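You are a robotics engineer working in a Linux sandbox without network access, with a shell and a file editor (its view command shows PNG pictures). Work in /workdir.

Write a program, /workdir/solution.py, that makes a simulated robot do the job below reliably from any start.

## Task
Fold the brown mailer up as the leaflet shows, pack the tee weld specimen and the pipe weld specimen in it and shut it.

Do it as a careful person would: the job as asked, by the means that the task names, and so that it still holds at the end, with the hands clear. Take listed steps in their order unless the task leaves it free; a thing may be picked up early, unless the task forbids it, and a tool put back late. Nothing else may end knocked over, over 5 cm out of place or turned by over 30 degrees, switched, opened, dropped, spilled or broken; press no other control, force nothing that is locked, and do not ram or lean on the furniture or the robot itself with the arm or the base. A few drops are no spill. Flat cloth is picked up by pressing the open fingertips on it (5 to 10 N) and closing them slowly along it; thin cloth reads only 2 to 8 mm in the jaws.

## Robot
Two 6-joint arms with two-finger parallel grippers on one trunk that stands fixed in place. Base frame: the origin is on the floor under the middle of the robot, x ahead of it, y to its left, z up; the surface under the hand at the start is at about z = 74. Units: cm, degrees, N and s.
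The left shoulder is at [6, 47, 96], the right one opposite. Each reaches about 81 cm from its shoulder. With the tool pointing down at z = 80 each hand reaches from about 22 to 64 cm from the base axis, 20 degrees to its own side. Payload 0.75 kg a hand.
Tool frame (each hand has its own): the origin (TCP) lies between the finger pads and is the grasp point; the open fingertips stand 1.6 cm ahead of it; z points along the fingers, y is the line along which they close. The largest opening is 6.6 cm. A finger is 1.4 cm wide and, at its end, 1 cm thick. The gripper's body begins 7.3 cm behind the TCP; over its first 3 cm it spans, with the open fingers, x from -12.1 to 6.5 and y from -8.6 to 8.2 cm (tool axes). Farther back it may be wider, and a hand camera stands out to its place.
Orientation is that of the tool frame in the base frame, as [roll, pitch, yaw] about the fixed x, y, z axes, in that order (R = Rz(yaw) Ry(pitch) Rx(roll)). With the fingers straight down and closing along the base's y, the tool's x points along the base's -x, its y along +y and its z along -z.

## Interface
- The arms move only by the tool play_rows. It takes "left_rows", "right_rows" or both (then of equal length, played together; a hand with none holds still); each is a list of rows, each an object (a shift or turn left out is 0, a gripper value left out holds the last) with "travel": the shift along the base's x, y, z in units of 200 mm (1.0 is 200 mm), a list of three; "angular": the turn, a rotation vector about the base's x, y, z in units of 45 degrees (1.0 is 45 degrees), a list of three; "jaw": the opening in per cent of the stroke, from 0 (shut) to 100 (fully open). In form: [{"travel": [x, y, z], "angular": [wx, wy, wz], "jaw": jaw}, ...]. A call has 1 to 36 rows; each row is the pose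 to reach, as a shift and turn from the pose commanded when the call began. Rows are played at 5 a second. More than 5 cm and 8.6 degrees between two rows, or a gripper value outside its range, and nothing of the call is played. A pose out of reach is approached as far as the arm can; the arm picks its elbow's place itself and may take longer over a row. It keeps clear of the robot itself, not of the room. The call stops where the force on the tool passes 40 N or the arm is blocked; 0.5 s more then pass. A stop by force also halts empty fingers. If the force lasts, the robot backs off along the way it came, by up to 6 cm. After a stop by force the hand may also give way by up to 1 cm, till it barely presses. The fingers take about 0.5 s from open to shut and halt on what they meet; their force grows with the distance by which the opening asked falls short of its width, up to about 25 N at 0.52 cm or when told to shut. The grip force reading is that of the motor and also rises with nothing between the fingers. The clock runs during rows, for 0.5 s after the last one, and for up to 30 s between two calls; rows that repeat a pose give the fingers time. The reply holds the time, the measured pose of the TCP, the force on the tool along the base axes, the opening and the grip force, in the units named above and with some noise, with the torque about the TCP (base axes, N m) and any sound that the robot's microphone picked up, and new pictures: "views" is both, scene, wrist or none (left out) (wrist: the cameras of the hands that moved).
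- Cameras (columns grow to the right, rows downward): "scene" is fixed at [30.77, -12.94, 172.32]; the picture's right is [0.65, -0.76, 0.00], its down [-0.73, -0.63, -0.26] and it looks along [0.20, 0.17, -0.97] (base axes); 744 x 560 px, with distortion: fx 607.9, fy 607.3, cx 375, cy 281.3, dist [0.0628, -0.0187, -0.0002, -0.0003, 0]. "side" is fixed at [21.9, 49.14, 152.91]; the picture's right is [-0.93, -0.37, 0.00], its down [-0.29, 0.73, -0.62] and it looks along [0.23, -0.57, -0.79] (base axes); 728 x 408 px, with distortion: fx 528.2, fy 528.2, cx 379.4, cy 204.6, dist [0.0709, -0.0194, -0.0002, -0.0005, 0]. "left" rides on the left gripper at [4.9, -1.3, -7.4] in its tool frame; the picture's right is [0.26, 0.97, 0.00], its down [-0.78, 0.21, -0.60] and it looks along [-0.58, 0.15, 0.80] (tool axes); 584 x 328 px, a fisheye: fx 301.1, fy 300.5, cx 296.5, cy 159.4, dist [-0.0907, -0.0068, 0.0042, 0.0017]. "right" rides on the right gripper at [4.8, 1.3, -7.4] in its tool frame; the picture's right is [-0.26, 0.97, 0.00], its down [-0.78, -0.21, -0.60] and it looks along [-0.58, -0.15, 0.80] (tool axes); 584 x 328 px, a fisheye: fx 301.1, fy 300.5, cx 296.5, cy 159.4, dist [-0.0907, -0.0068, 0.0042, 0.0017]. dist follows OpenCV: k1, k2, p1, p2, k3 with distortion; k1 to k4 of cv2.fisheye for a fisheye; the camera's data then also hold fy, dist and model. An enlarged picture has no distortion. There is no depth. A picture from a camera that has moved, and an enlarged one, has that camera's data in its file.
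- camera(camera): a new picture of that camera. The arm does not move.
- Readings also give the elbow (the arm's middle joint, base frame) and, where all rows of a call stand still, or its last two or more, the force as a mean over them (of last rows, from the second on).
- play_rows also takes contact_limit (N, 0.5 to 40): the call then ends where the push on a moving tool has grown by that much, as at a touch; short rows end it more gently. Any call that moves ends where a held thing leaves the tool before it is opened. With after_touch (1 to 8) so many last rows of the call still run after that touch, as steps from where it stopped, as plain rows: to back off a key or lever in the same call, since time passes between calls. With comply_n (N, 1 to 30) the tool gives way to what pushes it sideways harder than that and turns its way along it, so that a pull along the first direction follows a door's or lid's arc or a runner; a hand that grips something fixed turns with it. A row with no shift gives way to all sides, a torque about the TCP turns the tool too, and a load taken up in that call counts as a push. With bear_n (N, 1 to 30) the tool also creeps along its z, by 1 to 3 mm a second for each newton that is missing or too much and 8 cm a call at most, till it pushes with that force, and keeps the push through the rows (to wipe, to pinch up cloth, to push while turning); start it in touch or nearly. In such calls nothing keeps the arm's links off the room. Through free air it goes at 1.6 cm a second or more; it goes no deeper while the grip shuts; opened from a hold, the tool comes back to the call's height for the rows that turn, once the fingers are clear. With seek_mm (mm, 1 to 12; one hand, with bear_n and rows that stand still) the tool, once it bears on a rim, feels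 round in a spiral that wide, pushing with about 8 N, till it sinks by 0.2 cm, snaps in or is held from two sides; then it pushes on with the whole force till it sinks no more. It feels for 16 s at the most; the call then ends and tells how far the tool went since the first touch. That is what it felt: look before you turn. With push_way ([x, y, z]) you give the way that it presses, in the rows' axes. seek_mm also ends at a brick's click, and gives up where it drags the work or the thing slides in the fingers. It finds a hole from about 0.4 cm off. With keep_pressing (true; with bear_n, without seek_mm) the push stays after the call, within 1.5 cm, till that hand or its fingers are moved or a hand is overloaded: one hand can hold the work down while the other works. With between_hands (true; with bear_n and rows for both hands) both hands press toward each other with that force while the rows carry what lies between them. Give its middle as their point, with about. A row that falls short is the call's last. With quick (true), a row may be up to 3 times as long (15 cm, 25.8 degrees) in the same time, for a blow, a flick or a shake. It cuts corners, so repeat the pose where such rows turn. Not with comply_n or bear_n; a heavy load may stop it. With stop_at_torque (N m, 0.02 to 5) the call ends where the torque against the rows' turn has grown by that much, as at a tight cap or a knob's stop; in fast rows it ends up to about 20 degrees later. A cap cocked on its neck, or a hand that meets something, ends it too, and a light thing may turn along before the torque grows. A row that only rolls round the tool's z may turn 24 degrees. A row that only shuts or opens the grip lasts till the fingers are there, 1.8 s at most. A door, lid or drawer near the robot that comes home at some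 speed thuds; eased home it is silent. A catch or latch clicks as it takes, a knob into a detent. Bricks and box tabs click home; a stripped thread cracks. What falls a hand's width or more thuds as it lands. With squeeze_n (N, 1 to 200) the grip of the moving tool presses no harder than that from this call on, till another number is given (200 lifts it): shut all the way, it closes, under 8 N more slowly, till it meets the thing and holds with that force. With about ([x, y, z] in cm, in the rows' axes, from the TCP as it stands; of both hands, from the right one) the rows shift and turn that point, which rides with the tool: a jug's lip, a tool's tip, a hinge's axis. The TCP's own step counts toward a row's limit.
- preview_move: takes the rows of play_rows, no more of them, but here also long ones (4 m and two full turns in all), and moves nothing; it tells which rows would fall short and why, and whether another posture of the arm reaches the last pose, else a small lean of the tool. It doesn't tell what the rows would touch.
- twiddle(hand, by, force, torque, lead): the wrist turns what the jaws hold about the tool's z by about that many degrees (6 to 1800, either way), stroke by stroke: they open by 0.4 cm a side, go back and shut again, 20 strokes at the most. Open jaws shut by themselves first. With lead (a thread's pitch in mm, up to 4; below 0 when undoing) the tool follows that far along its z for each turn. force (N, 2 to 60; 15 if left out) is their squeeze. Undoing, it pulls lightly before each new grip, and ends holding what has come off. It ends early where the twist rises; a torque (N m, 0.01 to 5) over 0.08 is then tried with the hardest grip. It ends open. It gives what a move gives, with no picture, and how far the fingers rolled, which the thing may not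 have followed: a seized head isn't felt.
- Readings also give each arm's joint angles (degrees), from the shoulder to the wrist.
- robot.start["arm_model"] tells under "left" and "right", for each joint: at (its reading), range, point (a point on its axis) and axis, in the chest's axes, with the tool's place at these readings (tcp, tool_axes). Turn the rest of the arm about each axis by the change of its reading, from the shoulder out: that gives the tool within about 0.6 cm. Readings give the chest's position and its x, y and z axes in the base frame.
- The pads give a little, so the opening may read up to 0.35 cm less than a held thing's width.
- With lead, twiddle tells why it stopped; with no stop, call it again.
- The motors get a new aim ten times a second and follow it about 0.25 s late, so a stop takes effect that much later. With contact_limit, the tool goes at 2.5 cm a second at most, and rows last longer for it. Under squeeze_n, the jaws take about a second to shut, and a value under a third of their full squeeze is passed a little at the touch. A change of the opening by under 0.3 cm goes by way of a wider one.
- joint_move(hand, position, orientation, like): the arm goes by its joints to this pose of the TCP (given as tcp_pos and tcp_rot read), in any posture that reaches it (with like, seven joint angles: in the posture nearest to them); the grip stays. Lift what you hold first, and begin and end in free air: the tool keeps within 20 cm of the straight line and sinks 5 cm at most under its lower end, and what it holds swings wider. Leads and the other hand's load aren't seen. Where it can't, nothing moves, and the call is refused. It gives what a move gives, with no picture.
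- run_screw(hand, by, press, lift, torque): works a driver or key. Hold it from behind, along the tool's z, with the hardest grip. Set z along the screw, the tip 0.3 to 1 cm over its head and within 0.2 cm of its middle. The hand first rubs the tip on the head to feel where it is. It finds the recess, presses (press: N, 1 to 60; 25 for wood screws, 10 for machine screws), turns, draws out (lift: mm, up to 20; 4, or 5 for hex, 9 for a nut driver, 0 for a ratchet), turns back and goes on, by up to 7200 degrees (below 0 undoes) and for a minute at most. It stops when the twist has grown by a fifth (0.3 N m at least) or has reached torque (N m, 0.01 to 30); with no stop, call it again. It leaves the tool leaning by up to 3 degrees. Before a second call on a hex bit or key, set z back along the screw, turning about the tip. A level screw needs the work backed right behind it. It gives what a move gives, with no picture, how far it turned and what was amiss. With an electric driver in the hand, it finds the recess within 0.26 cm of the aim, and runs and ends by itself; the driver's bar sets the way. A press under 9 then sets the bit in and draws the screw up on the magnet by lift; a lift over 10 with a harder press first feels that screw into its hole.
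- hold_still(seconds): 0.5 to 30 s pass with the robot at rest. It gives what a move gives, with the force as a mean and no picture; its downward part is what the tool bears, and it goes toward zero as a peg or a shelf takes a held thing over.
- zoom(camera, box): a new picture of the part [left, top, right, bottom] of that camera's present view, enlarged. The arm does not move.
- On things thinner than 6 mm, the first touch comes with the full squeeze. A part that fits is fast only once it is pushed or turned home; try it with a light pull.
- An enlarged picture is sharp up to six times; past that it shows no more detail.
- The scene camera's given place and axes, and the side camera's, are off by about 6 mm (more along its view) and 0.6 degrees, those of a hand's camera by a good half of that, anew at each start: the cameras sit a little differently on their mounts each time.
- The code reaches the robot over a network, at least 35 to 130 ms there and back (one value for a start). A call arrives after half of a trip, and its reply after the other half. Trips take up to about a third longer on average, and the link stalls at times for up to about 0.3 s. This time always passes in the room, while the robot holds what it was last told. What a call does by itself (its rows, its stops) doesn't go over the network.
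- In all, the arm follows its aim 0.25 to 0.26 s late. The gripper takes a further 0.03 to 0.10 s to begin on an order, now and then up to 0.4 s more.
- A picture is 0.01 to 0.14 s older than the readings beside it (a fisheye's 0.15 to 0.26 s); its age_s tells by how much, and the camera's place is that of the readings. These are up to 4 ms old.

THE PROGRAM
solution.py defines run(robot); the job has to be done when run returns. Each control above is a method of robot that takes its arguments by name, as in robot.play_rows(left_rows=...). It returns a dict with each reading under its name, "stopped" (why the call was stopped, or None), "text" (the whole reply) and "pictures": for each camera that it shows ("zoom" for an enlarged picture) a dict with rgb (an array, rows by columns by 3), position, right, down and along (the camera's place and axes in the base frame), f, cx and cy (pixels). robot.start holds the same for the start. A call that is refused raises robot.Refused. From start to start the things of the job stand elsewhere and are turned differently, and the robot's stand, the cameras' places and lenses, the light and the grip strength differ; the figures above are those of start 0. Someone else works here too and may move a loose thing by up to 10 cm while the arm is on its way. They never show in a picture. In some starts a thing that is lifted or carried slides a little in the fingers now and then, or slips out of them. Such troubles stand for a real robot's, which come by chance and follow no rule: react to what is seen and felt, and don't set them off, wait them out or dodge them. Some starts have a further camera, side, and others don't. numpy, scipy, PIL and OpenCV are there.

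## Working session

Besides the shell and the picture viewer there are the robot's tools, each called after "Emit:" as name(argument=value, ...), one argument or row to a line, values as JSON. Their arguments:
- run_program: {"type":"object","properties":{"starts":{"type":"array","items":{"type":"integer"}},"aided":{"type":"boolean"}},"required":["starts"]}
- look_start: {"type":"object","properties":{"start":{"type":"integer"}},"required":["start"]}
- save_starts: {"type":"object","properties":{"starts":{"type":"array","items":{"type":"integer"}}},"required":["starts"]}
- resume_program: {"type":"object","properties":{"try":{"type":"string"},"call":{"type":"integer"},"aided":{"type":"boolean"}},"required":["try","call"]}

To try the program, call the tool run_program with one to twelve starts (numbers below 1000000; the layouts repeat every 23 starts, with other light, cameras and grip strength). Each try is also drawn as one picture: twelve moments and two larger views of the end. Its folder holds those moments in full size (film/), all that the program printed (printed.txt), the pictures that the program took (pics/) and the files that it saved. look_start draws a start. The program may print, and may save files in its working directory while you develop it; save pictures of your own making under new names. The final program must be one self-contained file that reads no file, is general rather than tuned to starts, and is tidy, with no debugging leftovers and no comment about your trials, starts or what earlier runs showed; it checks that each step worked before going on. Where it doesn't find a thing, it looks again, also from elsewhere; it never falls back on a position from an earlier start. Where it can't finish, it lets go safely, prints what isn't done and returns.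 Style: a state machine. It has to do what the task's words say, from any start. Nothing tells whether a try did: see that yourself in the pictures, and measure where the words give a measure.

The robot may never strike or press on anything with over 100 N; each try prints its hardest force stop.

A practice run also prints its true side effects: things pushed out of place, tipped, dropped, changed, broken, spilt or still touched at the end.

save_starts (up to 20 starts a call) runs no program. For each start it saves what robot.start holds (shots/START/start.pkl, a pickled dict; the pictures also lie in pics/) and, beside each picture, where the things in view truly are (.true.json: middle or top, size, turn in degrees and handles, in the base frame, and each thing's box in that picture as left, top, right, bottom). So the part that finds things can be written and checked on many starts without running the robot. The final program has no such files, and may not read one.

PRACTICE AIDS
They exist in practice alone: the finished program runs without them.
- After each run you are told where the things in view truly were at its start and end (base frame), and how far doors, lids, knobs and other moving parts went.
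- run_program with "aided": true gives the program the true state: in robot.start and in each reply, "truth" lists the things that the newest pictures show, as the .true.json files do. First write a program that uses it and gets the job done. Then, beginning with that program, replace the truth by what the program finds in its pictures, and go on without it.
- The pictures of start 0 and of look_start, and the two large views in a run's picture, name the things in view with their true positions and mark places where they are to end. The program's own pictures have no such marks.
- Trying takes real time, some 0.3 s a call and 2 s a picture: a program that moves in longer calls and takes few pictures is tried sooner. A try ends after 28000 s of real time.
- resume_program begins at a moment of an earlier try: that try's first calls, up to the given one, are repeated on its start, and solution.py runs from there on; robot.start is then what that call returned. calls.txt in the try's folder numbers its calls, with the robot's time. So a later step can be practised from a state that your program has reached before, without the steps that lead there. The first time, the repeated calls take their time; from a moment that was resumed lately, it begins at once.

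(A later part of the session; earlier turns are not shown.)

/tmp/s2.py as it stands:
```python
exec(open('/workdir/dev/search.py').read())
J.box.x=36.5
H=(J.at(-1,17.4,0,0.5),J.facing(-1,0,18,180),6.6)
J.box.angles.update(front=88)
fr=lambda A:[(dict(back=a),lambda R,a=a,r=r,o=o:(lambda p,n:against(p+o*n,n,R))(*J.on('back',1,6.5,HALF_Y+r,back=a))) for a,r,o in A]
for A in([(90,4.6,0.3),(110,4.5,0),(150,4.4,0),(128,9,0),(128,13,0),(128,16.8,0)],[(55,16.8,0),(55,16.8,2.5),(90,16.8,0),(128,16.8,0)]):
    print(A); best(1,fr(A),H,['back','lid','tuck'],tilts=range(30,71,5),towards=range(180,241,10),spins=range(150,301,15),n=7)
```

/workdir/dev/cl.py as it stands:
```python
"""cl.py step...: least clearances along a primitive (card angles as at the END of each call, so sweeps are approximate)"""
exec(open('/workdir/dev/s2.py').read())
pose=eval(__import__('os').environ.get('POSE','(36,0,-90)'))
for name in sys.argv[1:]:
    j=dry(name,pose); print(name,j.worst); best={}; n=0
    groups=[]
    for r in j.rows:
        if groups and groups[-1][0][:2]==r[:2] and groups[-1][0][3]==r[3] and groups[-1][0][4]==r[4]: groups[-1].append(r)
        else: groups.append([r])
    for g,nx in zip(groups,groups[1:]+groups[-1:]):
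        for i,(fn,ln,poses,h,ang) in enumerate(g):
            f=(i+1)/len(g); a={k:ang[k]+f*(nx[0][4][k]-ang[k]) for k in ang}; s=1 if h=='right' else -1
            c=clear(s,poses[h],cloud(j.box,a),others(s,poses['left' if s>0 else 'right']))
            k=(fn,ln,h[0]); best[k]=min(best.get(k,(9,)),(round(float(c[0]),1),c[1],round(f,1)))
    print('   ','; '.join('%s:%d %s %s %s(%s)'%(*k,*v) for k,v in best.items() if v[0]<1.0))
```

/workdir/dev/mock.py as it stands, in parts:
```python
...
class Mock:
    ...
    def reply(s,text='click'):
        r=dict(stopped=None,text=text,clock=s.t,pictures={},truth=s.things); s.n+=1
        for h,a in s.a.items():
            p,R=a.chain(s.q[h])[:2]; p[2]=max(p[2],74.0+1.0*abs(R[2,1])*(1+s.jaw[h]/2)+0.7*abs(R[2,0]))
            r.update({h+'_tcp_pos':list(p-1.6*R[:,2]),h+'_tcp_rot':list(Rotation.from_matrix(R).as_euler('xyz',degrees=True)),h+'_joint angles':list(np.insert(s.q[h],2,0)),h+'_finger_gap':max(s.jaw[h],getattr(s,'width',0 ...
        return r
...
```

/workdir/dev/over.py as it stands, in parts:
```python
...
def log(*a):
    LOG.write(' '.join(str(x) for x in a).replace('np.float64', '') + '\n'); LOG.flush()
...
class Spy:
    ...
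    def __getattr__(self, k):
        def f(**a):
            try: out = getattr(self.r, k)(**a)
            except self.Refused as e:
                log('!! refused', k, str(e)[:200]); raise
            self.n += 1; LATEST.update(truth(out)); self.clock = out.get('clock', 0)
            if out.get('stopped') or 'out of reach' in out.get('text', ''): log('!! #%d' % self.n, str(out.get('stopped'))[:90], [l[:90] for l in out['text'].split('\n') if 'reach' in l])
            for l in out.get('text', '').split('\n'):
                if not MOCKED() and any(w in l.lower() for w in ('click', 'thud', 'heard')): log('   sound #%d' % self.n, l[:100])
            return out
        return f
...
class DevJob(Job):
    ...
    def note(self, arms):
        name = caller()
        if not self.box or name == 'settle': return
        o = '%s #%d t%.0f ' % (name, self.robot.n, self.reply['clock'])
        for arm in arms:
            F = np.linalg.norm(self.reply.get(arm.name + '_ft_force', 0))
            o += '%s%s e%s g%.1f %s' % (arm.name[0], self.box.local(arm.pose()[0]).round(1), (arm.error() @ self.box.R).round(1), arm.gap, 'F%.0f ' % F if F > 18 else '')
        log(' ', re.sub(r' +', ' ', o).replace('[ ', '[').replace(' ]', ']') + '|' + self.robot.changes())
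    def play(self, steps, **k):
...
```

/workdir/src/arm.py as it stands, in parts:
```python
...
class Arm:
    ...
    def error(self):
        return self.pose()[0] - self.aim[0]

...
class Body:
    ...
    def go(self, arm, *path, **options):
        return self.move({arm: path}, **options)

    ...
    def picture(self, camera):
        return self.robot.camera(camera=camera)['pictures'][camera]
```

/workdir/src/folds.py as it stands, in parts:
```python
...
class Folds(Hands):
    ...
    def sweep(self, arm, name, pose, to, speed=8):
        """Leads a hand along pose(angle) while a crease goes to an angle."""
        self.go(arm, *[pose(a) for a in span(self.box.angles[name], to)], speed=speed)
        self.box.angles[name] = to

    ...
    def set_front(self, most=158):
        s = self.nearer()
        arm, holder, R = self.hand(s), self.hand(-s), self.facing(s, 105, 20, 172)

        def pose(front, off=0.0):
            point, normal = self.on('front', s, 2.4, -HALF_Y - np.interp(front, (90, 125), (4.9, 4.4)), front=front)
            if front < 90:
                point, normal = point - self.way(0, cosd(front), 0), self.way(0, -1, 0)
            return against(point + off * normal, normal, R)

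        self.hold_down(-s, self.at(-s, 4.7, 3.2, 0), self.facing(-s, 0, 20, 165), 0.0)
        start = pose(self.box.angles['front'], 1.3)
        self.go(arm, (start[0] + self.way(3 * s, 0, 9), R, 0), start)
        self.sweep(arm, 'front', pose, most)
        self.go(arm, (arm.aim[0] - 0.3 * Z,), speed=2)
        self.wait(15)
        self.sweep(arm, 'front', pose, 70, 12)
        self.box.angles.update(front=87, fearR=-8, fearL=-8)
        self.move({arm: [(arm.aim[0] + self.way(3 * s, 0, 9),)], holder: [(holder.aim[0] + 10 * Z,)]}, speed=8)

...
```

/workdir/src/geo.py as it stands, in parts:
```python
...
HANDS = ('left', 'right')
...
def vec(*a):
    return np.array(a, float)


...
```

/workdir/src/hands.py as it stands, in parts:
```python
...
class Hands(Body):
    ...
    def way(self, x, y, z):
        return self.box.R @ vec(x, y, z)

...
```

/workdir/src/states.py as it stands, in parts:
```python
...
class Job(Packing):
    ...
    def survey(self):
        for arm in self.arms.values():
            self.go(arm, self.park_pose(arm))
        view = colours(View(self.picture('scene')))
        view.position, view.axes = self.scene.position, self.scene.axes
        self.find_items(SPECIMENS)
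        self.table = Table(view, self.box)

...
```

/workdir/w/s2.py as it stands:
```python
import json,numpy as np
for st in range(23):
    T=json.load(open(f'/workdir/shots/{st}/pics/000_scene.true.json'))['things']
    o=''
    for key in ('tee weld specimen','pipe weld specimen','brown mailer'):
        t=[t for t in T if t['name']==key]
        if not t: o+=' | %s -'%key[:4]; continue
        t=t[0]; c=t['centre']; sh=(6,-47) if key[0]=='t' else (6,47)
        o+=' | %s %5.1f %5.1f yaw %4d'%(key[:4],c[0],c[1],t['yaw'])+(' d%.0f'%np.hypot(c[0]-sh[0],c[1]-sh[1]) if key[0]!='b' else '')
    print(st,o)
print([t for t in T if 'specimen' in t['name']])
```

```bash
cd /workdir; cat dev/grip.py; python3 dev/cl.py set_front; grep -n "def set_front" -A18 runs/055*/solution.py 2>/dev/null | head -24 | cut -c1-220; ls runs | tail -40 | tr '\n' ' '
```

```text
def gripper_boxes(jaw, side):
    """tool frame, origin at the tip: list of 8-corner hexahedra"""
    def hexa(z0, x0, y0, z1, x1=None, y1=None):
        x1 = x1 or x0; y1 = y1 or y0
        return np.array([(x, y, z) for z, xs, ys in ((z0, x0, y0), (z1, x1, y1)) for x in xs for y in ys], float)
    out = {}
    for s in (1, -1):
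        out['tip%+d' % s] = hexa(0, (-.7, .7), (s * jaw / 2, s * (jaw / 2 + 1.0)), -3.2, (-.9, .9), (s * jaw / 2, s * (jaw / 2 + 1.2)))
        out['root%+d' % s] = hexa(-3.2, (-.9, .9), (s * jaw / 2, s * (jaw / 2 + 1.2)), -8.9, (-2.8, 2.8), (s * jaw / 2, s * (jaw / 2 + 3.2)))
    out['rail'] = np.array([(x, y, z) for z in (-8.9, -11.5) for x, y in ((2.3, 8.6), (3.6, 2.5), (3.6, -2.5), (2.3, -8.6), (-2.3, 8.6), (-3.6, 2.5), (-3.6, -2.5), (-2.3, -8.6))])
    out['fish'] = hexa(-8.9, (3, 6.5), (-1.3 * side - 1.3, -1.3 * side + 1.3), -11.5)
    out['bulky'] = hexa(-8.9, (-12.1, -6), (-2.4, 2.4), -15)
    out['motor'] = hexa(-11.5, (-3.3, 3.3), (-3.3, 3.3), -22)
    return out
set_front (np.float64(25.8864800327992), 'hold_down:1427 l j2=43')
    set_front:1441 r 0.9 fis/trunk(1.0); set_front:1442 r 0.7 tip/front(0.7); set_front:1443 r 0.4 tip/front(1.0); set_front:1445 r 0.8 tip/front(0.1)
runs/055_start0/solution.py:1042:    def set_front(self, most=158):
runs/055_start0/solution.py-1043-        R = self.facing(1, 105, 20, 172)
runs/055_start0/solution.py-1044-
runs/055_start0/solution.py-1045-        def pose(front, off=0.0):
runs/055_start0/solution.py-1046-            point, normal = self.on('front', 1, 3.2, -HALF_Y - np.interp(front, (90, 125), (4.9, 4.4)), front=front)
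runs/055_start0/solution.py-1047-            if front < 90:
runs/055_start0/solution.py-1048-                point, normal = point - cosd(front) * (self.box.R @ Y), -self.box.R @ Y
runs/055_start0/solution.py-1049-            return against(point + off * normal, normal, R)
runs/055_start0/solution.py-1050-        now = self.box.angles['front']
runs/055_start0/solution.py-1051-        start = pose(now, 1.3)
runs/055_start0/solution.py-1052-        self.go(self.right, (start[0] + 9 * Z, R, 0), start)
runs/055_start0/solution.py-1053-        for a, b in ((now, 90), (90, 125), (125, 140), (140, most)):
runs/055_start0/solution.py-1054-            self.sweep(self.right, 'front', pose, a, b)
runs/055_start0/solution.py-1055-        self.wait(10)
runs/055_start0/solution.py-1056-        self.note('held')
runs/055_start0/solution.py-1057-        self.sweep(self.right, 'front', pose, most, 70, 12)
runs/055_start0/solution.py-1058-        self.box.angles['front'] = 88
runs/055_start0/solution.py-1059-        self.rise(self.right, by=8)
runs/055_start0/solution.py-1060-        self.note('let go')
--
runs/055_start19/solution.py:1042:    def set_front(self, most=158):
runs/055_start19/solution.py-1043-        R = self.facing(1, 105, 20, 172)
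runs/055_start19/solution.py-1044-
runs/055_start19/solution.py-1045-        def pose(front, off=0.0):
051_start14 052_start14 053_start14 054_start14 055_start0 055_start19 055_start22 056_start24 056_start25 056_start26 056_start28 056_start31 056_start32 056_start33 056_start35 056_start36 056_start38 056_start41 056_start45 057_start24 057_start31 057_start35 057_start36 057_start38 057_start46 057_start50 057_start52 057_start53 057_start57 058_start52 059_start60 059_start62 059_start63 059_start65 059_start66 059_start67 059_start71 059_start72 059_start74 059_start78 
```

```bash
cd /workdir && ls runs/059_start60/film; ls runs/059_start60/pics | tail -12
```

```text
00_0s.png
01_23s.png
02_44s.png
03_70s.png
04_96s.png
05_117s.png
06_148s.png
07_175s.png
08_220s.png
09_286s.png
10_343s.png
11_402s.png
239_left.json
239_left.png
240_right.json
240_right.png
241_zoom.json
241_zoom.png
245_left.json
245_left.png
246_right.json
246_right.png
247_zoom.json
247_zoom.png
```

```bash
cd /workdir && cat dev/mk2.py && python3 - <<'E'
import re
p='dev/over.py'; s=open(p).read()
s=s.replace("""        log(' ', re.sub(r' +', ' ', o)""","""        for arm in self.arms.values():
            F = vec(*self.reply.get(arm.name + '_ft_force', (0, 0, 0)))
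            if arm not in arms and np.linalg.norm(F) > 16: o += '(%s F%s e%s) ' % (arm.name[0], (F @ self.box.R).round(0), (arm.error() @ self.box.R).round(1))
        log(' ', re.sub(r' +', ' ', o)""")
open(p,'w').write(s)
E
cp src/folds.py /tmp/folds_keep.py
python3 - <<'E'
p='/workdir/src/folds.py'; s=open(p).read()
s=s.replace("""        self.go(arm, (start[0] + self.way(3 * s, 0, 9), R, 0), start)
        self.sweep(arm, 'front', pose, most)
""","""        self.go(arm, (start[0] + self.way(3 * s, 0, 9), R, 0), start)
        for a in (100, 120, 130, 138, 144, 150, 154, 158):
            self.sweep(arm, 'front', pose, a)
            log('      F', [(vec(*self.reply[h + '_ft_force']) @ self.box.R).round(0) for h in HANDS], holder.error() @ self.box.R)
            if a in (138, 150): self.picture('scene'); self.picture('left'); self.picture('right')
""")
open(p,'w').write(s)
E
python3 dev/mk2.py 'stop=folding the back' resume=059_start60:189; cp /tmp/folds_keep.py src/folds.py
```

```text
"""mk2.py [final] [true] [stop=STATE] [resume=RUNDIR:CALL] -> solution.py"""
import sys,glob,base64,zlib,ast,os
os.chdir('/workdir'); o=dict((a.split('=',1)+[1])[:2] for a in sys.argv[1:])
s=''.join(open(f'src/{p}.py').read() for p in 'geo arm see cali room fit items hands folds pack states'.split())
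if 'final' not in o:
    res=''
    if 'resume' in o:
        r,n=o['resume'].split(':'); d=sorted(glob.glob(f'runs/{r}'))[0]; res=base64.b64encode(zlib.compress(open(f'{d}/state{int(n):03d}.pkl','rb').read())).decode()
    s+=f'\n\nRESUME={res!r}\nSTOP={o.get("stop","")!r}\nTRUE_ITEMS={"true" in o}\n'+open('dev/over.py').read()
ast.parse(s); open('solution.py','w').write(s)
```

Emit:
resume_program(
  try="059_start60",
  call=189,
  aided=true,
)

```text
start 60: the program ran to its end; ended at 376 s after 31 calls; force stops 0; side effects: none; picture: runs/060_start60/film.png
truly, at the start (base frame, cm): brown mailer middle [36.5, -0.2, 74.1], turned -88.0 degrees; tee weld specimen middle [54.1, -17.2, 74.8], turned -37.0 degrees; brown mailer inside top [36.9, -0.2, 74.3], turned -88.0 degrees; pipe weld specimen middle [53.1, 17.1, 74.8], turned 166.0 degrees; brown mailer right front ear middle [29.0, -11.7, 74.1], turned to -0.0 degrees (shut 90.0, open 0.0); brown mailer right outer wall middle [37.0, -12.5, 74.1], turned to -0.0 degrees (shut 90.0, open 0.0); brown mailer right wall top middle [37.1, -15.7, 74.1], turned to -0.0 degrees (shut 90.0, open 0.0); brown mailer right inner wall middle [37.3, -18.9, 74.1], turned to -0.0 degrees (shut 90.0, open 0.0); brown mailer right back ear middle [44.9, -11.1, 74.1], turned to 0.0 degrees (shut 90.0, open 0.0); brown mailer front wall middle [28.5, -0.5, 74.1], turned to -0.0 degrees (shut 90.0, open 0.0); brown mailer back wall middle [44.6, 0.2, 74.1], turned to -0.0 degrees (shut 90.0, open 0.0); brown mailer right lid wing middle [53.0, -9.9, 74.1], turned to 0.0 degrees (shut 90.0, open 0.0); brown mailer lid middle [52.6, 0.5, 74.1], turned to -0.0 degrees (shut 90.0, open 0.0); brown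 mailer left front ear middle [28.1, 10.8, 74.1], turned to -0.0 degrees (shut 90.0, open 0.0); brown mailer left outer wall middle [36.0, 12.1, 74.1], turned to -0.0 degrees (shut 90.0, open 0.0); brown mailer left back ear middle [44.0, 11.4, 74.1], turned to 0.0 degrees (shut 90.0, open 0.0)
truly, at the end (base frame, cm): brown mailer middle [35.8, 0.7, 74.1], turned -89.0 degrees; tee weld specimen middle [49.6, -22.4, 74.8], turned -36.0 degrees; brown mailer inside top [36.2, 0.7, 74.3], turned -89.0 degrees; pipe weld specimen middle [48.7, 21.6, 74.8], turned 166.0 degrees; brown mailer right front ear middle [30.2, -10.6, 76.9], turned to -13.2 degrees (shut 90.0, open 0.0); brown mailer left front ear middle [29.8, 11.8, 76.9], turned to -13.2 degrees (shut 90.0, open 0.0); brown mailer left inner wall middle [35.5, 19.5, 74.2], turned to -0.0 degrees (shut 90.0, open 0.0); brown mailer right inner wall middle [36.1, -18.1, 74.2], turned to -0.0 degrees (shut 90.0, open 0.0); brown mailer left wall top middle [35.5, 16.3, 74.2], turned to 0.5 degrees (shut 90.0, open 0.0); brown mailer right wall top middle [36.1, -14.9, 74.2], turned to 0.5 degrees (shut 90.0, open 0.0); brown mailer left outer wall middle [35.6, 13.0, 74.2], turned to 0.0 degrees (shut 90.0, open 0.0); brown mailer right outer wall middle [36.0, -11.6, 74.2], turned to 0.0 degrees (shut 90.0, open 0.0); brown mailer left back ear middle [42.9, 12.1, 75.9], turned to 0.6 degrees (shut 90.0, open 0.0); brown mailer right back ear middle [43.3, -10.4, 75.9], turned to 0.0 degrees (shut 90.0, open 0.0); brown mailer left lid wing middle [49.2, 11.3, 81.1], turned to 0.6 degrees (shut 90.0, open 0.0); brown mailer right lid wing middle [49.5, -9.4, 81.2], turned to 4.0 degrees (shut 90.0, open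 0.0)
truly, parts that move: brown mailer right front ear turns from 90 (shut) to 0 (open) degrees: -0 at the start, -27.9 to 0.1 on the way, -13.2 at the end; brown mailer right outer wall turns from 90 (shut) to 0 (open) degrees: -0 at the start, -0.1 to 0.9 on the way, 0 at the end; brown mailer right wall top turns from 90 (shut) to 0 (open) degrees: -0 at the start, -0 to 0.6 on the way, 0.5 at the end; brown mailer right inner wall turns from 90 (shut) to 0 (open) degrees: -0 at the start, -0 to -0 on the way, -0 at the end; brown mailer right back ear turns from 90 (shut) to 0 (open) degrees: 0 at the start, 0 to 0 on the way, 0 at the end; brown mailer front wall turns from 90 (shut) to 0 (open) degrees: -0 at the start, -0 to 147 on the way, 87.8 at the end; brown mailer back wall turns from 90 (shut) to 0 (open) degrees: -0 at the start, -0 to 80.2 on the way, 39.3 at the end; brown mailer right lid wing turns from 90 (shut) to 0 (open) degrees: 0 at the start, -17.1 to 82.5 on the way, 4 at the end
```

```bash
cd /workdir && cat runs/060_start60/log.txt | cut -c1-200; ls runs/060_start60/pics
```

```text
>> folding the front wall #189 t0
  hold_down #190 t329 l[-4.9 3.3 11.9] e[-0.2 0.1 -0.1] g0.0 | box(35.6 0.7 74.1 -89 0) tee(49.6 -22.4 74.8 -36 0) pipe(48.7 21.6 74.8 166 0) wingR=4 back=40 front=61
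  press #191 t330 l[-4.6 3.3 1.6] e[0.1 0.1 0.1] g0.0 |
  press #196 t337 l[-4.9 3.2 0.5] e[0.1 0.1 0.7] g0.0 |
  set_front #197 t340 r[2.5 -10.3 4.5] e[0.1 0.2 0.1] g0.0 |
  set_front.sweep #198 t342 r[2.1 -6. 4.9] e[-0.3 -0.6 -0.1] g0.0 | front=89
      F [array([-1., -2., 13.]), array([11., -8.,  3.])] [0.14 0.08 0.65]
  set_front.sweep #199 t343 r[2.1 -4.4 4.8] e[-0.3 -0.6 0.2] g0.0 | front=108
      F [array([-1., -2., 12.]), array([11., -9.,  4.])] [0.15 0.1  0.65]
  set_front.sweep #200 t344 r[2.1 -3.7 4.4] e[-0.3 -0.6 0.2] g0.0 | front=117
      F [array([-1., -2., 12.]), array([10., -9.,  6.])] [0.15 0.1  0.65]
  set_front.sweep #201 t345 r[2.1 -3. 4.] e[-0.3 -0.5 0.2] g0.0 | front=127
      F [array([-1., -1., 12.]), array([10., -9.,  6.])] [0.15 0.11 0.65]
  set_front.sweep #205 t346 r[2.1 -2.6 3.7] e[-0.3 -0.5 0.2] g0.0 | front=134
      F [array([-1., -2., 13.]), array([ 9., -9.,  5.])] [0.15 0.11 0.65]
  set_front.sweep #206 t346 r[2. -2.3 3.4] e[-0.4 -0.5 0.3] g0.0 F20 | fearL=-5 fearR=-5 front=138
      F [array([-1., -2., 12.]), array([ 13., -11.,   9.])] [0.14 0.12 0.65]
  set_front.sweep #210 t347 r[2.1 -2.1 3.2] e[-0.3 -0.6 0.4] g0.0 F20 | fearL=-11 fearR=-11 front=141
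      F [array([-1., -0., 11.]), array([ 13., -10.,  11.])] [0.14 0.12 0.65]
  set_front.sweep #211 t348 r[2. -1.9 3.] e[-0.4 -0.6 0.6] g0.0 F21 | fearL=-17 fearR=-17 front=143
      F [array([ 0., -2., 12.]), array([ 13., -12.,  12.])] [0.14 0.12 0.66]
  set_front #212 t349 r[2. -1.8 2.8] e[-0.4 -0.5 0.7] g0.0 F23 | fearL=-24 fearR=-24 front=146
  set_front.sweep #214 t368 r[2.3 -8.2 4.7] e[-0.1 0.1 -0.1] g0.0 | box(35.9 0.6 74.1 -89 0) fearL=-13 fearR=-13 front=88
  set_front #215 t370 r[5.3 -8.2 13.9] e[-0.1 0.1 0.1] g0.0 l[-5.2 3. 9.6] e[-0.1 -0.1 -0.3] g0.0 |
  look.travel #216 t375 r[22.2 -4.5 19.1] e[0.2 -0. 0.1] g6.6 l[-21.9 -4.5 19.1] e[0. 0.1 0.1] g6.6 |
LOOK #220 q[0.56] (36.4 0.2 -90) front=87 | err
== stop t376
224_zoom.json
224_zoom.png
238_scene.json
238_scene.png
239_left.json
239_left.png
240_right.json
240_right.png
243_scene.json
243_scene.png
244_left.json
244_left.png
245_right.json
245_right.png
255_left.json
255_left.png
256_right.json
256_right.png
257_zoom.json
257_zoom.png
```

```bash
cd /workdir && python3 - <<'E'
p='dev/over.py'; s=open(p).read()
s=s.replace("""            for l in out.get('text', '').split('\\n'):
""","""            if 'force on the tool' in str(out.get('stopped')): log('   TEXT', ' / '.join(l for l in out['text'].split('\\n') if 'stopped' in l or 'force' in l or 'torque' in l)[:900])
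            for l in out.get('text', '').split('\\n'):
""")
open(p,'w').write(s)
E
python3 dev/mk2.py 'stop=folding the back' resume=059_start60:189
```

```text
(no output)
```

Emit:
resume_program(
  try="059_start60",
  call=189,
  aided=true,
)

```text
start 60: the program ran to its end; ended at 368 s after 15 calls; force stops 0; side effects: none; picture: runs/061_start60/film.png
truly, at the start (base frame, cm): brown mailer middle [36.5, -0.2, 74.1], turned -88.0 degrees; tee weld specimen middle [54.1, -17.2, 74.8], turned -37.0 degrees; brown mailer inside top [36.9, -0.2, 74.3], turned -88.0 degrees; pipe weld specimen middle [53.1, 17.1, 74.8], turned 166.0 degrees; brown mailer right front ear middle [29.0, -11.7, 74.1], turned to -0.0 degrees (shut 90.0, open 0.0); brown mailer right outer wall middle [37.0, -12.5, 74.1], turned to -0.0 degrees (shut 90.0, open 0.0); brown mailer right wall top middle [37.1, -15.7, 74.1], turned to -0.0 degrees (shut 90.0, open 0.0); brown mailer right inner wall middle [37.3, -18.9, 74.1], turned to -0.0 degrees (shut 90.0, open 0.0); brown mailer right back ear middle [44.9, -11.1, 74.1], turned to 0.0 degrees (shut 90.0, open 0.0); brown mailer front wall middle [28.5, -0.5, 74.1], turned to -0.0 degrees (shut 90.0, open 0.0); brown mailer back wall middle [44.6, 0.2, 74.1], turned to -0.0 degrees (shut 90.0, open 0.0); brown mailer right lid wing middle [53.0, -9.9, 74.1], turned to 0.0 degrees (shut 90.0, open 0.0); brown mailer lid middle [52.6, 0.5, 74.1], turned to -0.0 degrees (shut 90.0, open 0.0); brown mailer left front ear middle [28.1, 10.8, 74.1], turned to -0.0 degrees (shut 90.0, open 0.0); brown mailer left outer wall middle [36.0, 12.1, 74.1], turned to -0.0 degrees (shut 90.0, open 0.0); brown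 mailer left back ear middle [44.0, 11.4, 74.1], turned to 0.0 degrees (shut 90.0, open 0.0)
truly, at the end (base frame, cm): brown mailer middle [36.1, 0.8, 74.1], turned -89.0 degrees; tee weld specimen middle [49.6, -22.4, 74.8], turned -36.0 degrees; brown mailer inside top [36.5, 0.8, 74.3], turned -89.0 degrees; pipe weld specimen middle [48.7, 21.6, 74.8], turned 166.0 degrees; brown mailer left front ear middle [30.1, 11.8, 76.9], turned to -12.8 degrees (shut 90.0, open 0.0); brown mailer left inner wall middle [35.7, 19.5, 74.3], turned to -0.1 degrees (shut 90.0, open 0.0); brown mailer right front ear middle [30.5, -10.6, 76.9], turned to -12.8 degrees (shut 90.0, open 0.0); brown mailer right inner wall middle [36.5, -18.0, 74.3], turned to -0.0 degrees (shut 90.0, open 0.0); brown mailer left wall top middle [35.8, 16.3, 74.2], turned to 0.2 degrees (shut 90.0, open 0.0); brown mailer right wall top middle [36.4, -14.8, 74.2], turned to 0.4 degrees (shut 90.0, open 0.0); brown mailer left outer wall middle [35.8, 13.1, 74.2], turned to 0.7 degrees (shut 90.0, open 0.0); brown mailer right outer wall middle [36.3, -11.5, 74.2], turned to 0.6 degrees (shut 90.0, open 0.0); brown mailer left back ear middle [43.2, 12.1, 75.9], turned to 0.6 degrees (shut 90.0, open 0.0); brown mailer right back ear middle [43.6, -10.3, 75.9], turned to 0.0 degrees (shut 90.0, open 0.0); brown mailer left lid wing middle [49.5, 11.4, 81.0], turned to 0.6 degrees (shut 90.0, open 0.0); brown mailer right lid wing middle [49.8, -9.3, 81.1], turned to 3.9 degrees (shut 90.0, open 0.0)
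truly, parts that move: brown mailer right front ear turns from 90 (shut) to 0 (open) degrees: -0 at the start, -27.5 to -0 on the way, -12.8 at the end; brown mailer right outer wall turns from 90 (shut) to 0 (open) degrees: -0 at the start, -0 to 0.8 on the way, 0.6 at the end; brown mailer right wall top turns from 90 (shut) to 0 (open) degrees: -0 at the start, -0 to 0.5 on the way, 0.4 at the end; brown mailer right inner wall turns from 90 (shut) to 0 (open) degrees: -0 at the start, -0 to -0 on the way, -0 at the end; brown mailer right back ear turns from 90 (shut) to 0 (open) degrees: 0 at the start, 0 to 0 on the way, 0 at the end; brown mailer front wall turns from 90 (shut) to 0 (open) degrees: -0 at the start, -0 to 146.2 on the way, 87.2 at the end; brown mailer back wall turns from 90 (shut) to 0 (open) degrees: -0 at the start, -0 to 39.5 on the way, 39.1 at the end; brown mailer right lid wing turns from 90 (shut) to 0 (open) degrees: 0 at the start, 0 to 4 on the way, 3.9 at the end
```

```bash
cd /workdir && cat runs/061_start60/log.txt | cut -c1-1000
```

```text
>> folding the front wall #189 t0
  hold_down #190 t329 l[-4.8 3.4 12.] e[-0.1 0.2 -0.] g0.0 | box(35.6 0.7 74.1 -89 0) tee(49.6 -22.4 74.8 -36 0) pipe(48.7 21.6 74.8 166 0) wingR=4 back=40 front=61
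  press #191 t331 l[-4.6 3.3 1.5] e[0.1 0.1 0.1] g0.0 |
  press #193 t333 l[-4.5 3.3 0.5] e[0.5 0.2 0.7] g0.0 |
  set_front #194 t336 r[2.6 -10.5 4.5] e[0.2 -0.1 0.1] g0.0 |
  set_front.sweep #195 t340 r[1.9 -1.7 3.3] e[-0.5 -0.4 0.8] g0.0 F19 | box(36.1 0.7 74.1 -89 0) fearL=-11 fearR=-11 front=141
  set_front #196 t341 r[1.9 -1.5 3.1] e[-0.5 -0.2 0.9] g0.0 F20 | fearL=-19 fearR=-19 front=144
  set_front.sweep #198 t359 r[2.2 -8.1 4.7] e[-0.2 0.1 -0.1] g0.0 | fearL=-13 fearR=-13 front=87
  set_front #199 t361 r[5.4 -8.3 13.8] e[-0. -0. 0.1] g0.0 l[-5.1 3.1 9.6] e[-0.1 -0. -0.2] g0.0 |
  look.travel #200 t366 r[22.2 -4.3 19.2] e[0.2 0.2 0.2] g6.6 l[-21.9 -4.4 18.9] e[0.1 0.1 -0.1] g6.6 |
LOOK #204 q[0.57] (36.7 0.2 -90) front=86 | err
== stop t368
```

```bash
cd /workdir && cat src/fit.py src/see.py; cat dev/lib.py
```

```text
# ---------------------------------------------------------------- seeing the mailer while it is being folded

CREASES = NAMES[1:]
CELL, CORNER = 0.1, vec(-23, -12)


def blank_chart():
    """The flat blank as a picture in which each panel has its number, from 1."""
    chart = np.zeros((400, 460), np.uint8)
    for number, panel in enumerate(PANELS.values(), 1):
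        cv2.fillPoly(chart, [np.round(((np.array(panel[3]) - CORNER) / CELL - 0.5) * 8).astype(np.int32)], number, shift=3)
    return chart


def lineage(name):
    return [] if name == 'floor' else [name] + lineage(PANELS[name][0])


CHART = blank_chart()
EDGES = [edge_points(panel[3], 0.5) for panel in PANELS.values()]
EDGE_POINT, EDGE_OUT = (np.concatenate(a) for a in zip(*EDGES))
EDGE_PANEL = np.concatenate([[i] * len(points) for i, (points, _) in enumerate(EDGES)])
CARRIED = np.array([[crease in lineage(name) for crease in CREASES] for name in NAMES])


def frames(box):
    """Axes and origins of all panels in the base frame."""
    Rs, ts = map(np.array, zip(*placements(box.angles).values()))
    return box.R @ Rs, box.world(ts)


def cast(axes, origins, eye, rays):
    """The panel that each ray meets first (-1 for none) and how far off."""
    o = np.einsum('pi,pij->pj', eye - origins, axes).astype(np.float32)[:, :, None]
    d = axes.transpose(0, 2, 1).astype(np.float32) @ rays.T.astype(np.float32)
    far = -o[:, 2] / np.where(np.abs(d[:, 2]) < 1e-4, 1e-4, d[:, 2])
    u, v = ((o[:, i] + far * d[:, i] - np.float32(CORNER[i])) / CELL for i in (0, 1))
    met = cv2.remap(CHART, u, v, cv2.INTER_NEAREST) == np.arange(1, len(axes) + 1)[:, None]
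    far = np.where(met & (far > 0), far, np.inf)
    nearest = far.min(0)
    return np.where(np.isfinite(nearest), far.argmin(0), -1), nearest


class Evidence:
    """A thinned-out view: which of its rays show card, which show table, and how bright the card is."""

    def __init__(self, view, box, step):
        pixels = np.mgrid[2:view.w - 2:step, 2:view.h - 2:step].reshape(2, -1).T
        brown, light = (a[pixels[:, 1], pixels[:, 0]] for a in (view.brown, view.light))
        rays = view.rays(pixels)
        near = np.linalg.norm(np.cross(box.world(0, 4, 3) - view.position, rays), axis=1) < 30
        keep = near & ((brown > 0.55) | (light > 0.5))
        self.eye, self.rays = view.position, rays[keep]
        self.card, self.shade = brown[keep] > 0.55, np.log(light[keep] + 0.05)

    def cost(self, axes, origins):
        """Low where the panels cover card and nothing else, and each is of one shade."""
        panel = cast(axes, origins, self.eye, self.rays)[0]
        good = (panel >= 0) & self.card
        count, total = np.bincount(panel[good], None, len(NAMES)), np.bincount(panel[good], self.shade[good], len(NAMES))
        spread = 8 * (self.shade[good] - (total / np.maximum(count, 1))[panel[good]]) ** 2
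        return (panel >= 0).sum() - 2 * good.sum() + np.minimum(spread, 1.2).sum()


def search_box(views, guesses, loose):
    """The mailer as it roughly is: near one of the guesses, its loose creases at any angle. The last view is the widest."""
    evidence = [Evidence(view, guesses[0], 5 if view.fisheye else 7) for view in views]
    expected = guesses[0].angles

    def cost(b, some=evidence):
        axes, origins = frames(b)
        return sum(e.cost(axes, origins) for e in some) + 0.05 * sum(min(abs(b.angles[k] - expected[k]), 40) for k in loose)

    def shifted(b, x, y, yaw):
        return Box(b.x + x, b.y + y, b.yaw + yaw, b.angles)

    def folded(b, name, angle):
        return b.bent({name: angle, name.replace('inner', 'top'): angle})

    def polish(box):
        for size in (1.0, 0.5, 0.3):
            for _ in range(3):
                before = box
                for way in np.diag([size, size, 4 * size]):
                    box = min([box] + [shifted(box, *(k * way)) for k in (-1, 1, -2, 2)], key=cost)
                if box is before:
                    break
            for name in loose:
                angles = np.arange(0, 121, 10) if size > 0.3 else box.angles[name] + vec(-6, -3, 3, 6)
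                box = min([box] + [folded(box, name, a) for a in angles], key=cost)
        return box

    grid = np.mgrid[-12:13:2, -12:13:2, -24:25:12].reshape(3, -1).T
    moved = min((shifted(guesses[0], *move) for move in grid), key=lambda b: cost(b, evidence[-1:]))
    starts = [min(guesses, key=cost)]
    if np.linalg.norm(moved.origin - starts[0].origin) > 2.5 or abs(moved.yaw - starts[0].yaw) > 13:
        starts.append(min((moved.bent(g.angles) for g in guesses), key=cost))
    return min(map(polish, starts), key=cost)


def find_edges(view, box, reach):
    """The card's edges that a view should show: their points, panels, image normals, offsets in pixels and weights."""
    axes, origins = frames(box)
    R = axes[EDGE_PANEL]
    points = np.einsum('nij,nj->ni', R, EDGE_POINT) + origins[EDGE_PANEL]
    out, face = np.einsum('nij,nj->ni', R, EDGE_OUT), R[:, :, 2]
    pixels, normals = image_normals(view, points, np.cross(face, out), out)
    points += face * MID * np.sign(((view.project(points + MID * face) - pixels) * normals).sum(1))[:, None]
    pixels = view.project(points)
    distance = np.linalg.norm(points - view.position, axis=1)
    inner, depth = cast(axes, origins, view.position, view.rays(pixels - 3.5 * normals))
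    outer, behind = cast(axes, origins, view.position, view.rays(pixels + 3.5 * normals))
    rim = outer < 0
    step = (behind > distance + 1.0) | (np.abs((axes[outer, :, 2] * face).sum(1)) < 0.8)
    shown = view.inside(pixels, reach + 4) & (inner == EDGE_PANEL) & (outer != EDGE_PANEL) & (rim | step) & (behind > distance - 1.0)
    points, pixels, normals, rim = points[shown], pixels[shown], normals[shown], rim[shown]
    s = np.arange(-reach - 3, reach + 3.01, 0.5)
    line = pixels[:, None] + s[None, :, None] * normals[:, None]
    card, light = np.clip(sample(view.brown, line), 0, 1), sample(view.light, line)

    def sides(a):
        total = np.cumsum(a, 1)
        return (total[:, 5:-7] - total[:, :-12]) / 5, (total[:, 11:-1] - total[:, 6:-6]) / 5
    (card_in, card_out), (shade_in, shade_out) = sides(card), sides(np.log(light + 0.05))
    strength = np.where(rim[:, None], (card_in - card_out) * np.clip((shade_out + 1.2) / 0.4, 0.3, 1),
                        2 * np.abs(shade_in - shade_out) * np.minimum(card_in, card_out))
    s = s[6:-6]
    i = (strength * np.exp(-0.5 * (s / reach) ** 2))[:, 1:-1].argmax(1) + 1
    low, peak, high = (strength[np.arange(len(i)), i + k] for k in (-1, 0, 1))
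    offset = s[i] + np.clip(0.25 * (high - low) / np.maximum(2 * peak - low - high, 1e-3), -0.5, 0.5)
    weight = np.clip((peak - 0.12) / 0.4, 0, 1) * np.where(rim, 1, 0.5)
    return points, EDGE_PANEL[shown], normals, offset, weight


def refine_box(views, box, slack, play):
    """Fits the mailer, and each view's camera within its play (cm, degrees), to the card's edges.

    slack: how far x, y, yaw and each crease may stray. Returns the mailer and the share of the edges that fit.
    """
    own = len(slack)
    spread = np.concatenate([slack] + [np.repeat(p, 3) for p in play])
    moved = np.zeros(len(spread))
    for reach in (10, 7, 5, 3, 3):
        axes, origins = frames(box)
        hinges = np.array([[R @ vec(*PANELS[n][1], 0) + t, R @ PANELS[n][2]] for n, R, t in zip(CREASES, axes[1:], origins[1:])])
        parts = []
        for k, view in enumerate(views):
            points, panels, normals, offset, weight = find_edges(view, box, reach)
            slopes = pixel_slopes(view, points, normals)
            J = np.zeros((len(points), len(spread)))
            J[:, :2], J[:, 2] = slopes[:, :2], np.radians(np.cross(points - box.origin, slopes)[:, 2])
            J[:, 3:own] = np.radians((np.cross(points[:, None] - hinges[:, 0], slopes[:, None]) * hinges[:, 1]).sum(2)) * CARRIED[panels]
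            J[:, own + 6 * k:own + 6 * k + 6] = -np.c_[slopes, np.radians(np.cross(points - view.position, slopes))]
            parts.append((J, offset, weight))
        J, offset, weight = map(np.concatenate, zip(*parts))
        step = np.zeros(len(spread))
        for _ in range(6):
            w = weight / (1 + ((offset - J @ step) / (reach / 3)) ** 2) / 4 ** 2
            step = np.linalg.solve(J.T @ (w[:, None] * J) + np.diag(spread ** -2.0), J.T @ (w * offset) - moved / spread ** 2)
        moved += step
        box = Box(*step[:3] + (box.x, box.y, box.yaw), box.angles).bent({k: box.angles[k] + a for k, a in zip(CREASES, step[3:])})
        for view, change in zip(views, step[own:].reshape(-1, 6)):
            view.position, view.axes = view.position + change[:3], rot_of(np.radians(change[3:])) @ view.axes
    return box, np.sum((weight > 0.2) & (np.abs(offset - J @ step) < 1.5)) / max(len(weight), 100)


def see_box(views, guesses, loose, firm):
    """The mailer that the views show, and the share of its edges that fit. Firm creases keep their angles."""
    slack = [3, 3, 10] + [0.5 if k in firm else 8 if k.replace('top', 'inner') in loose else 4 for k in CREASES]
    play = [(0.1, 0.3) if view.fisheye else (0.02, 0.03) for view in views]
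    rough = search_box(views, guesses, loose)
    return max((refine_box([copy.copy(view) for view in views], box, slack, play)
                for box in (rough, rough.bent(guesses[0].angles))), key=lambda sight: sight[1])


def register(view, box):
    """Corrects a fixed camera's pose so that it shows the flat blank where it is; returns the share of edges that fit."""
    seen = find_blank(view, box.yaw + np.arange(-6, 7, 2))[0]
    view.axes = rot_of(np.cross(unit(seen.origin - view.position), unit(box.origin - view.position))) @ view.axes
    for _ in range(2):
        share = refine_box([view], box, [0.01] * (3 + len(CREASES)), [(0.6, 0.6)])[1]
    return share


# ---------------------------------------------------------------- seeing the flat blank

def colours(view):
    """Adds to a view how brown and how bright each pixel is, the table being white."""
    image = cv2.GaussianBlur(view.rgb.astype(np.float32), (0, 0), 0.7)
    small = image[::4, ::4].reshape(-1, 3)
    small = small[(small.max(1) < 252) & (small.min(1) > 20)]
    blue = small[:, 2]
    white = np.median(small[blue >= np.percentile(blue, 88)], 0)
    image = image / white
    view.light = image.mean(2)
    view.brown = (image[..., 0] - image[..., 2]) / (image[..., 0] + image[..., 2] + 0.25)
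    card = view.brown[view.brown > 0.1]
    view.brown /= np.median(card) if len(card) > 300 else 0.22
    return view


class Box:
    """The mailer's place on the table and the angle of each crease."""

    def __init__(self, x, y, yaw, angles=None):
        self.x, self.y, self.yaw = x, y, yaw
        self.angles = dict.fromkeys(NAMES, 0.0) if angles is None else dict(angles)

    def bent(self, angles):
        return Box(self.x, self.y, self.yaw, {**self.angles, **angles})

    def toward(self, other, share):
        """The mailer a share of the way to another's place."""
        x, y, _ = self.origin + share * (other.origin - self.origin)
        return Box(x, y, self.yaw + share * wrap(other.yaw - self.yaw), self.angles)

    def near(self, other, along_x, along_y, degrees):
        return abs(self.x - other.x) < along_x and abs(self.y - other.y) < along_y and abs(wrap(self.yaw - other.yaw)) < degrees

    @property
    def R(self):
        return rot(Z, self.yaw)

    @property
    def origin(self):
        return vec(self.x, self.y, TABLE)

    def world(self, *p):
        return self.origin + np.asarray(p[0] if len(p) == 1 else p, float) @ self.R.T

    def local(self, p):
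        return (p - self.origin) @ self.R


def table_grid(step, x=(0, 90), y=(-60, 60)):
    xs, ys = np.arange(*x, step), np.arange(*y, step)
    return np.stack(np.broadcast_arrays(xs[:, None], ys[None], TABLE), -1)


def find_blank(view, yaws=range(-180, 180, 3)):
    """The flat blank's best place in a view, and the share of it that was seen."""
    step, half = 0.6, 48
    grid = table_grid(step, (-10, 95), (-65, 65))
    pixels = view.project(grid)
    seen = view.inside(pixels) & ((grid - view.position) @ view.axes[:, 2] > 1)
    card = (seen & (sample(view.brown, pixels) > 0.55)).astype(np.float32)
    table = (seen & (card == 0) & (sample(view.light, pixels) > 0.55)).astype(np.float32)
    best = (-np.inf, None)
    for yaw in yaws:
        shape = np.zeros((2 * half + 1,) * 2, np.uint8)
        for panel in PANELS.values():
            corners = np.array(panel[3]) @ rot(Z, yaw)[:2, :2].T / step + half
            cv2.fillPoly(shape, [np.round(corners[:, ::-1] * 8).astype(np.int32)], 1, shift=3)
        ring = (cv2.dilate(shape, np.ones((7, 7), np.uint8)) - shape).astype(np.float32)
        shape = shape.astype(np.float32)
        score = (cv2.matchTemplate(card, shape - ring, cv2.TM_CCORR) - cv2.matchTemplate(table, shape, cv2.TM_CCORR))
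        i, j = np.unravel_index(score.argmax(), score.shape)
        best = max(best, (score[i, j] / shape.sum(), (*grid[i + half, j + half, :2], yaw)))
    return Box(*best[1]), best[0]


RIM = flat_rim(0.45)


def image_normals(view, points, tangents, outward):
    pixels = view.project(points)
    t = view.project(points + 0.1 * tangents) - pixels
    n = np.c_[t[:, 1], -t[:, 0]] / np.maximum(np.linalg.norm(t, axis=1), 1e-6)[:, None]
    flip = ((view.project(points + 0.1 * outward) - pixels) * n).sum(1) < 0
    return pixels, np.where(flip[:, None], -n, n)


def find_rim(view, pixels, normals, reach):
    """Along each normal, the step from card to table: its distance and whether it is clear."""
    s = np.arange(-reach - 4, reach + 4.01, 0.5)
    line = pixels[:, None] + s[None, :, None] * normals[:, None]
    brown = sample(view.brown, line)
    card = np.clip(brown, 0, 1)
    table = np.clip((sample(view.light, line) - 0.4) / 0.2, 0, 1) * (1 - card)

    def mean(a, lo, hi):
        c = np.cumsum(np.pad(a, ((0, 0), (1, 0))), 1)
        i = np.arange(8, len(s) - 8)
        return (c[:, i + hi] - c[:, i + lo]) / (hi - lo)

    clear = np.minimum(mean(card, -8, -3), mean(table, 3, 8))
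    score = clear + 0.5 * (mean(card, -3, 0) - mean(card, 1, 4)) - 0.1 * np.abs(s[8:-8]) / reach
    i = score.argmax(1)
    window = np.take_along_axis(brown, (i + 8)[:, None] + np.arange(-5, 6), 1)
    share = np.clip((window - window[:, -1:]) / np.maximum(window[:, :1] - window[:, -1:], 1e-3), 0, 1)
    ok = (clear[np.arange(len(i)), i] > 0.55) & view.inside(pixels, 5)
    return s[8:-8][i] + 0.5 * (share.sum(1) - 5.5), ok


def pixel_slopes(view, points, normals):
    """Pixels along each normal per cm that the point moves along x, y and z."""
    here = view.project(points)
    return np.stack([((view.project(points + 0.01 * e) - here) * normals).sum(1) * 100 for e in EYE], 1)


def locate_camera(view, box, reaches=(24, 16, 10, 6, 4, 3, 3)):
    """Moves the view's camera so that the flat blank fits; returns what that tells (information matrix)."""
    points, outward = box.world(RIM[0] + 0.1 * Z), RIM[1] @ box.R.T
    tangents = np.cross(Z, outward)
    for reach in reaches:
        pixels, normals = image_normals(view, points, tangents, outward)
        distance, ok = find_rim(view, pixels, normals, reach)
        if ok.sum() < 50:
            return None
        slopes = pixel_slopes(view, points[ok], normals[ok])
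        J = -np.c_[slopes, np.cross(points[ok] - view.position, slopes)]
        span = np.linalg.norm(view.position - box.origin)
        damping = np.diag([1, 1, 1, span ** 2, span ** 2, span ** 2]) * (reach / span) ** 2
        step, scale = np.zeros(6), max(0.5, reach / 4)
        for _ in range(6):
            w = 1 / (1 + ((distance[ok] - J @ step) / scale) ** 2)
            information = J.T @ (w[:, None] * J)
            step = np.linalg.solve(information + damping, J.T @ (w * distance[ok]))
        view.position, view.axes = view.position + step[:3], rot_of(step[3:]) @ view.axes
    view.misfit = np.median(np.abs(distance[ok] - J @ step))
    view.count = ok.sum()
    return information / 2.0 ** 2 if view.misfit < 0.6 else None
import pickle,sys,glob,time
exec(''.join(open(f'/workdir/src/{p}.py').read() for p in 'geo arm see cali room fit items hands folds pack states'.split()))
np.set_printoptions(precision=2,suppress=True,linewidth=180)
def mkview(d):
    v=View.__new__(View); v.__dict__.update(d); return colours(v)
def mkbox(d):
    b=Box(d['x'],d['y'],d['yaw']); b.angles.update(d['angles']); return b
def load(f):
    d=pickle.load(open(f,'rb')); d['views']=[mkview(v) for v in d['views']]
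    if d.get('box'): d['box']=mkbox(d['box'])
    return d
def sheet(tiles,cols,path='/workdir/w/a.png'):
    h=max(t.shape[0] for t in tiles); w=max(t.shape[1] for t in tiles); rows=-(-len(tiles)//cols)
    S=np.zeros((rows*h,cols*w,3),np.uint8)
    for i,t in enumerate(tiles): S[i//cols*h:i//cols*h+t.shape[0],i%cols*w:i%cols*w+t.shape[1]]=t
    cv2.imwrite(path,S[...,::-1])
```

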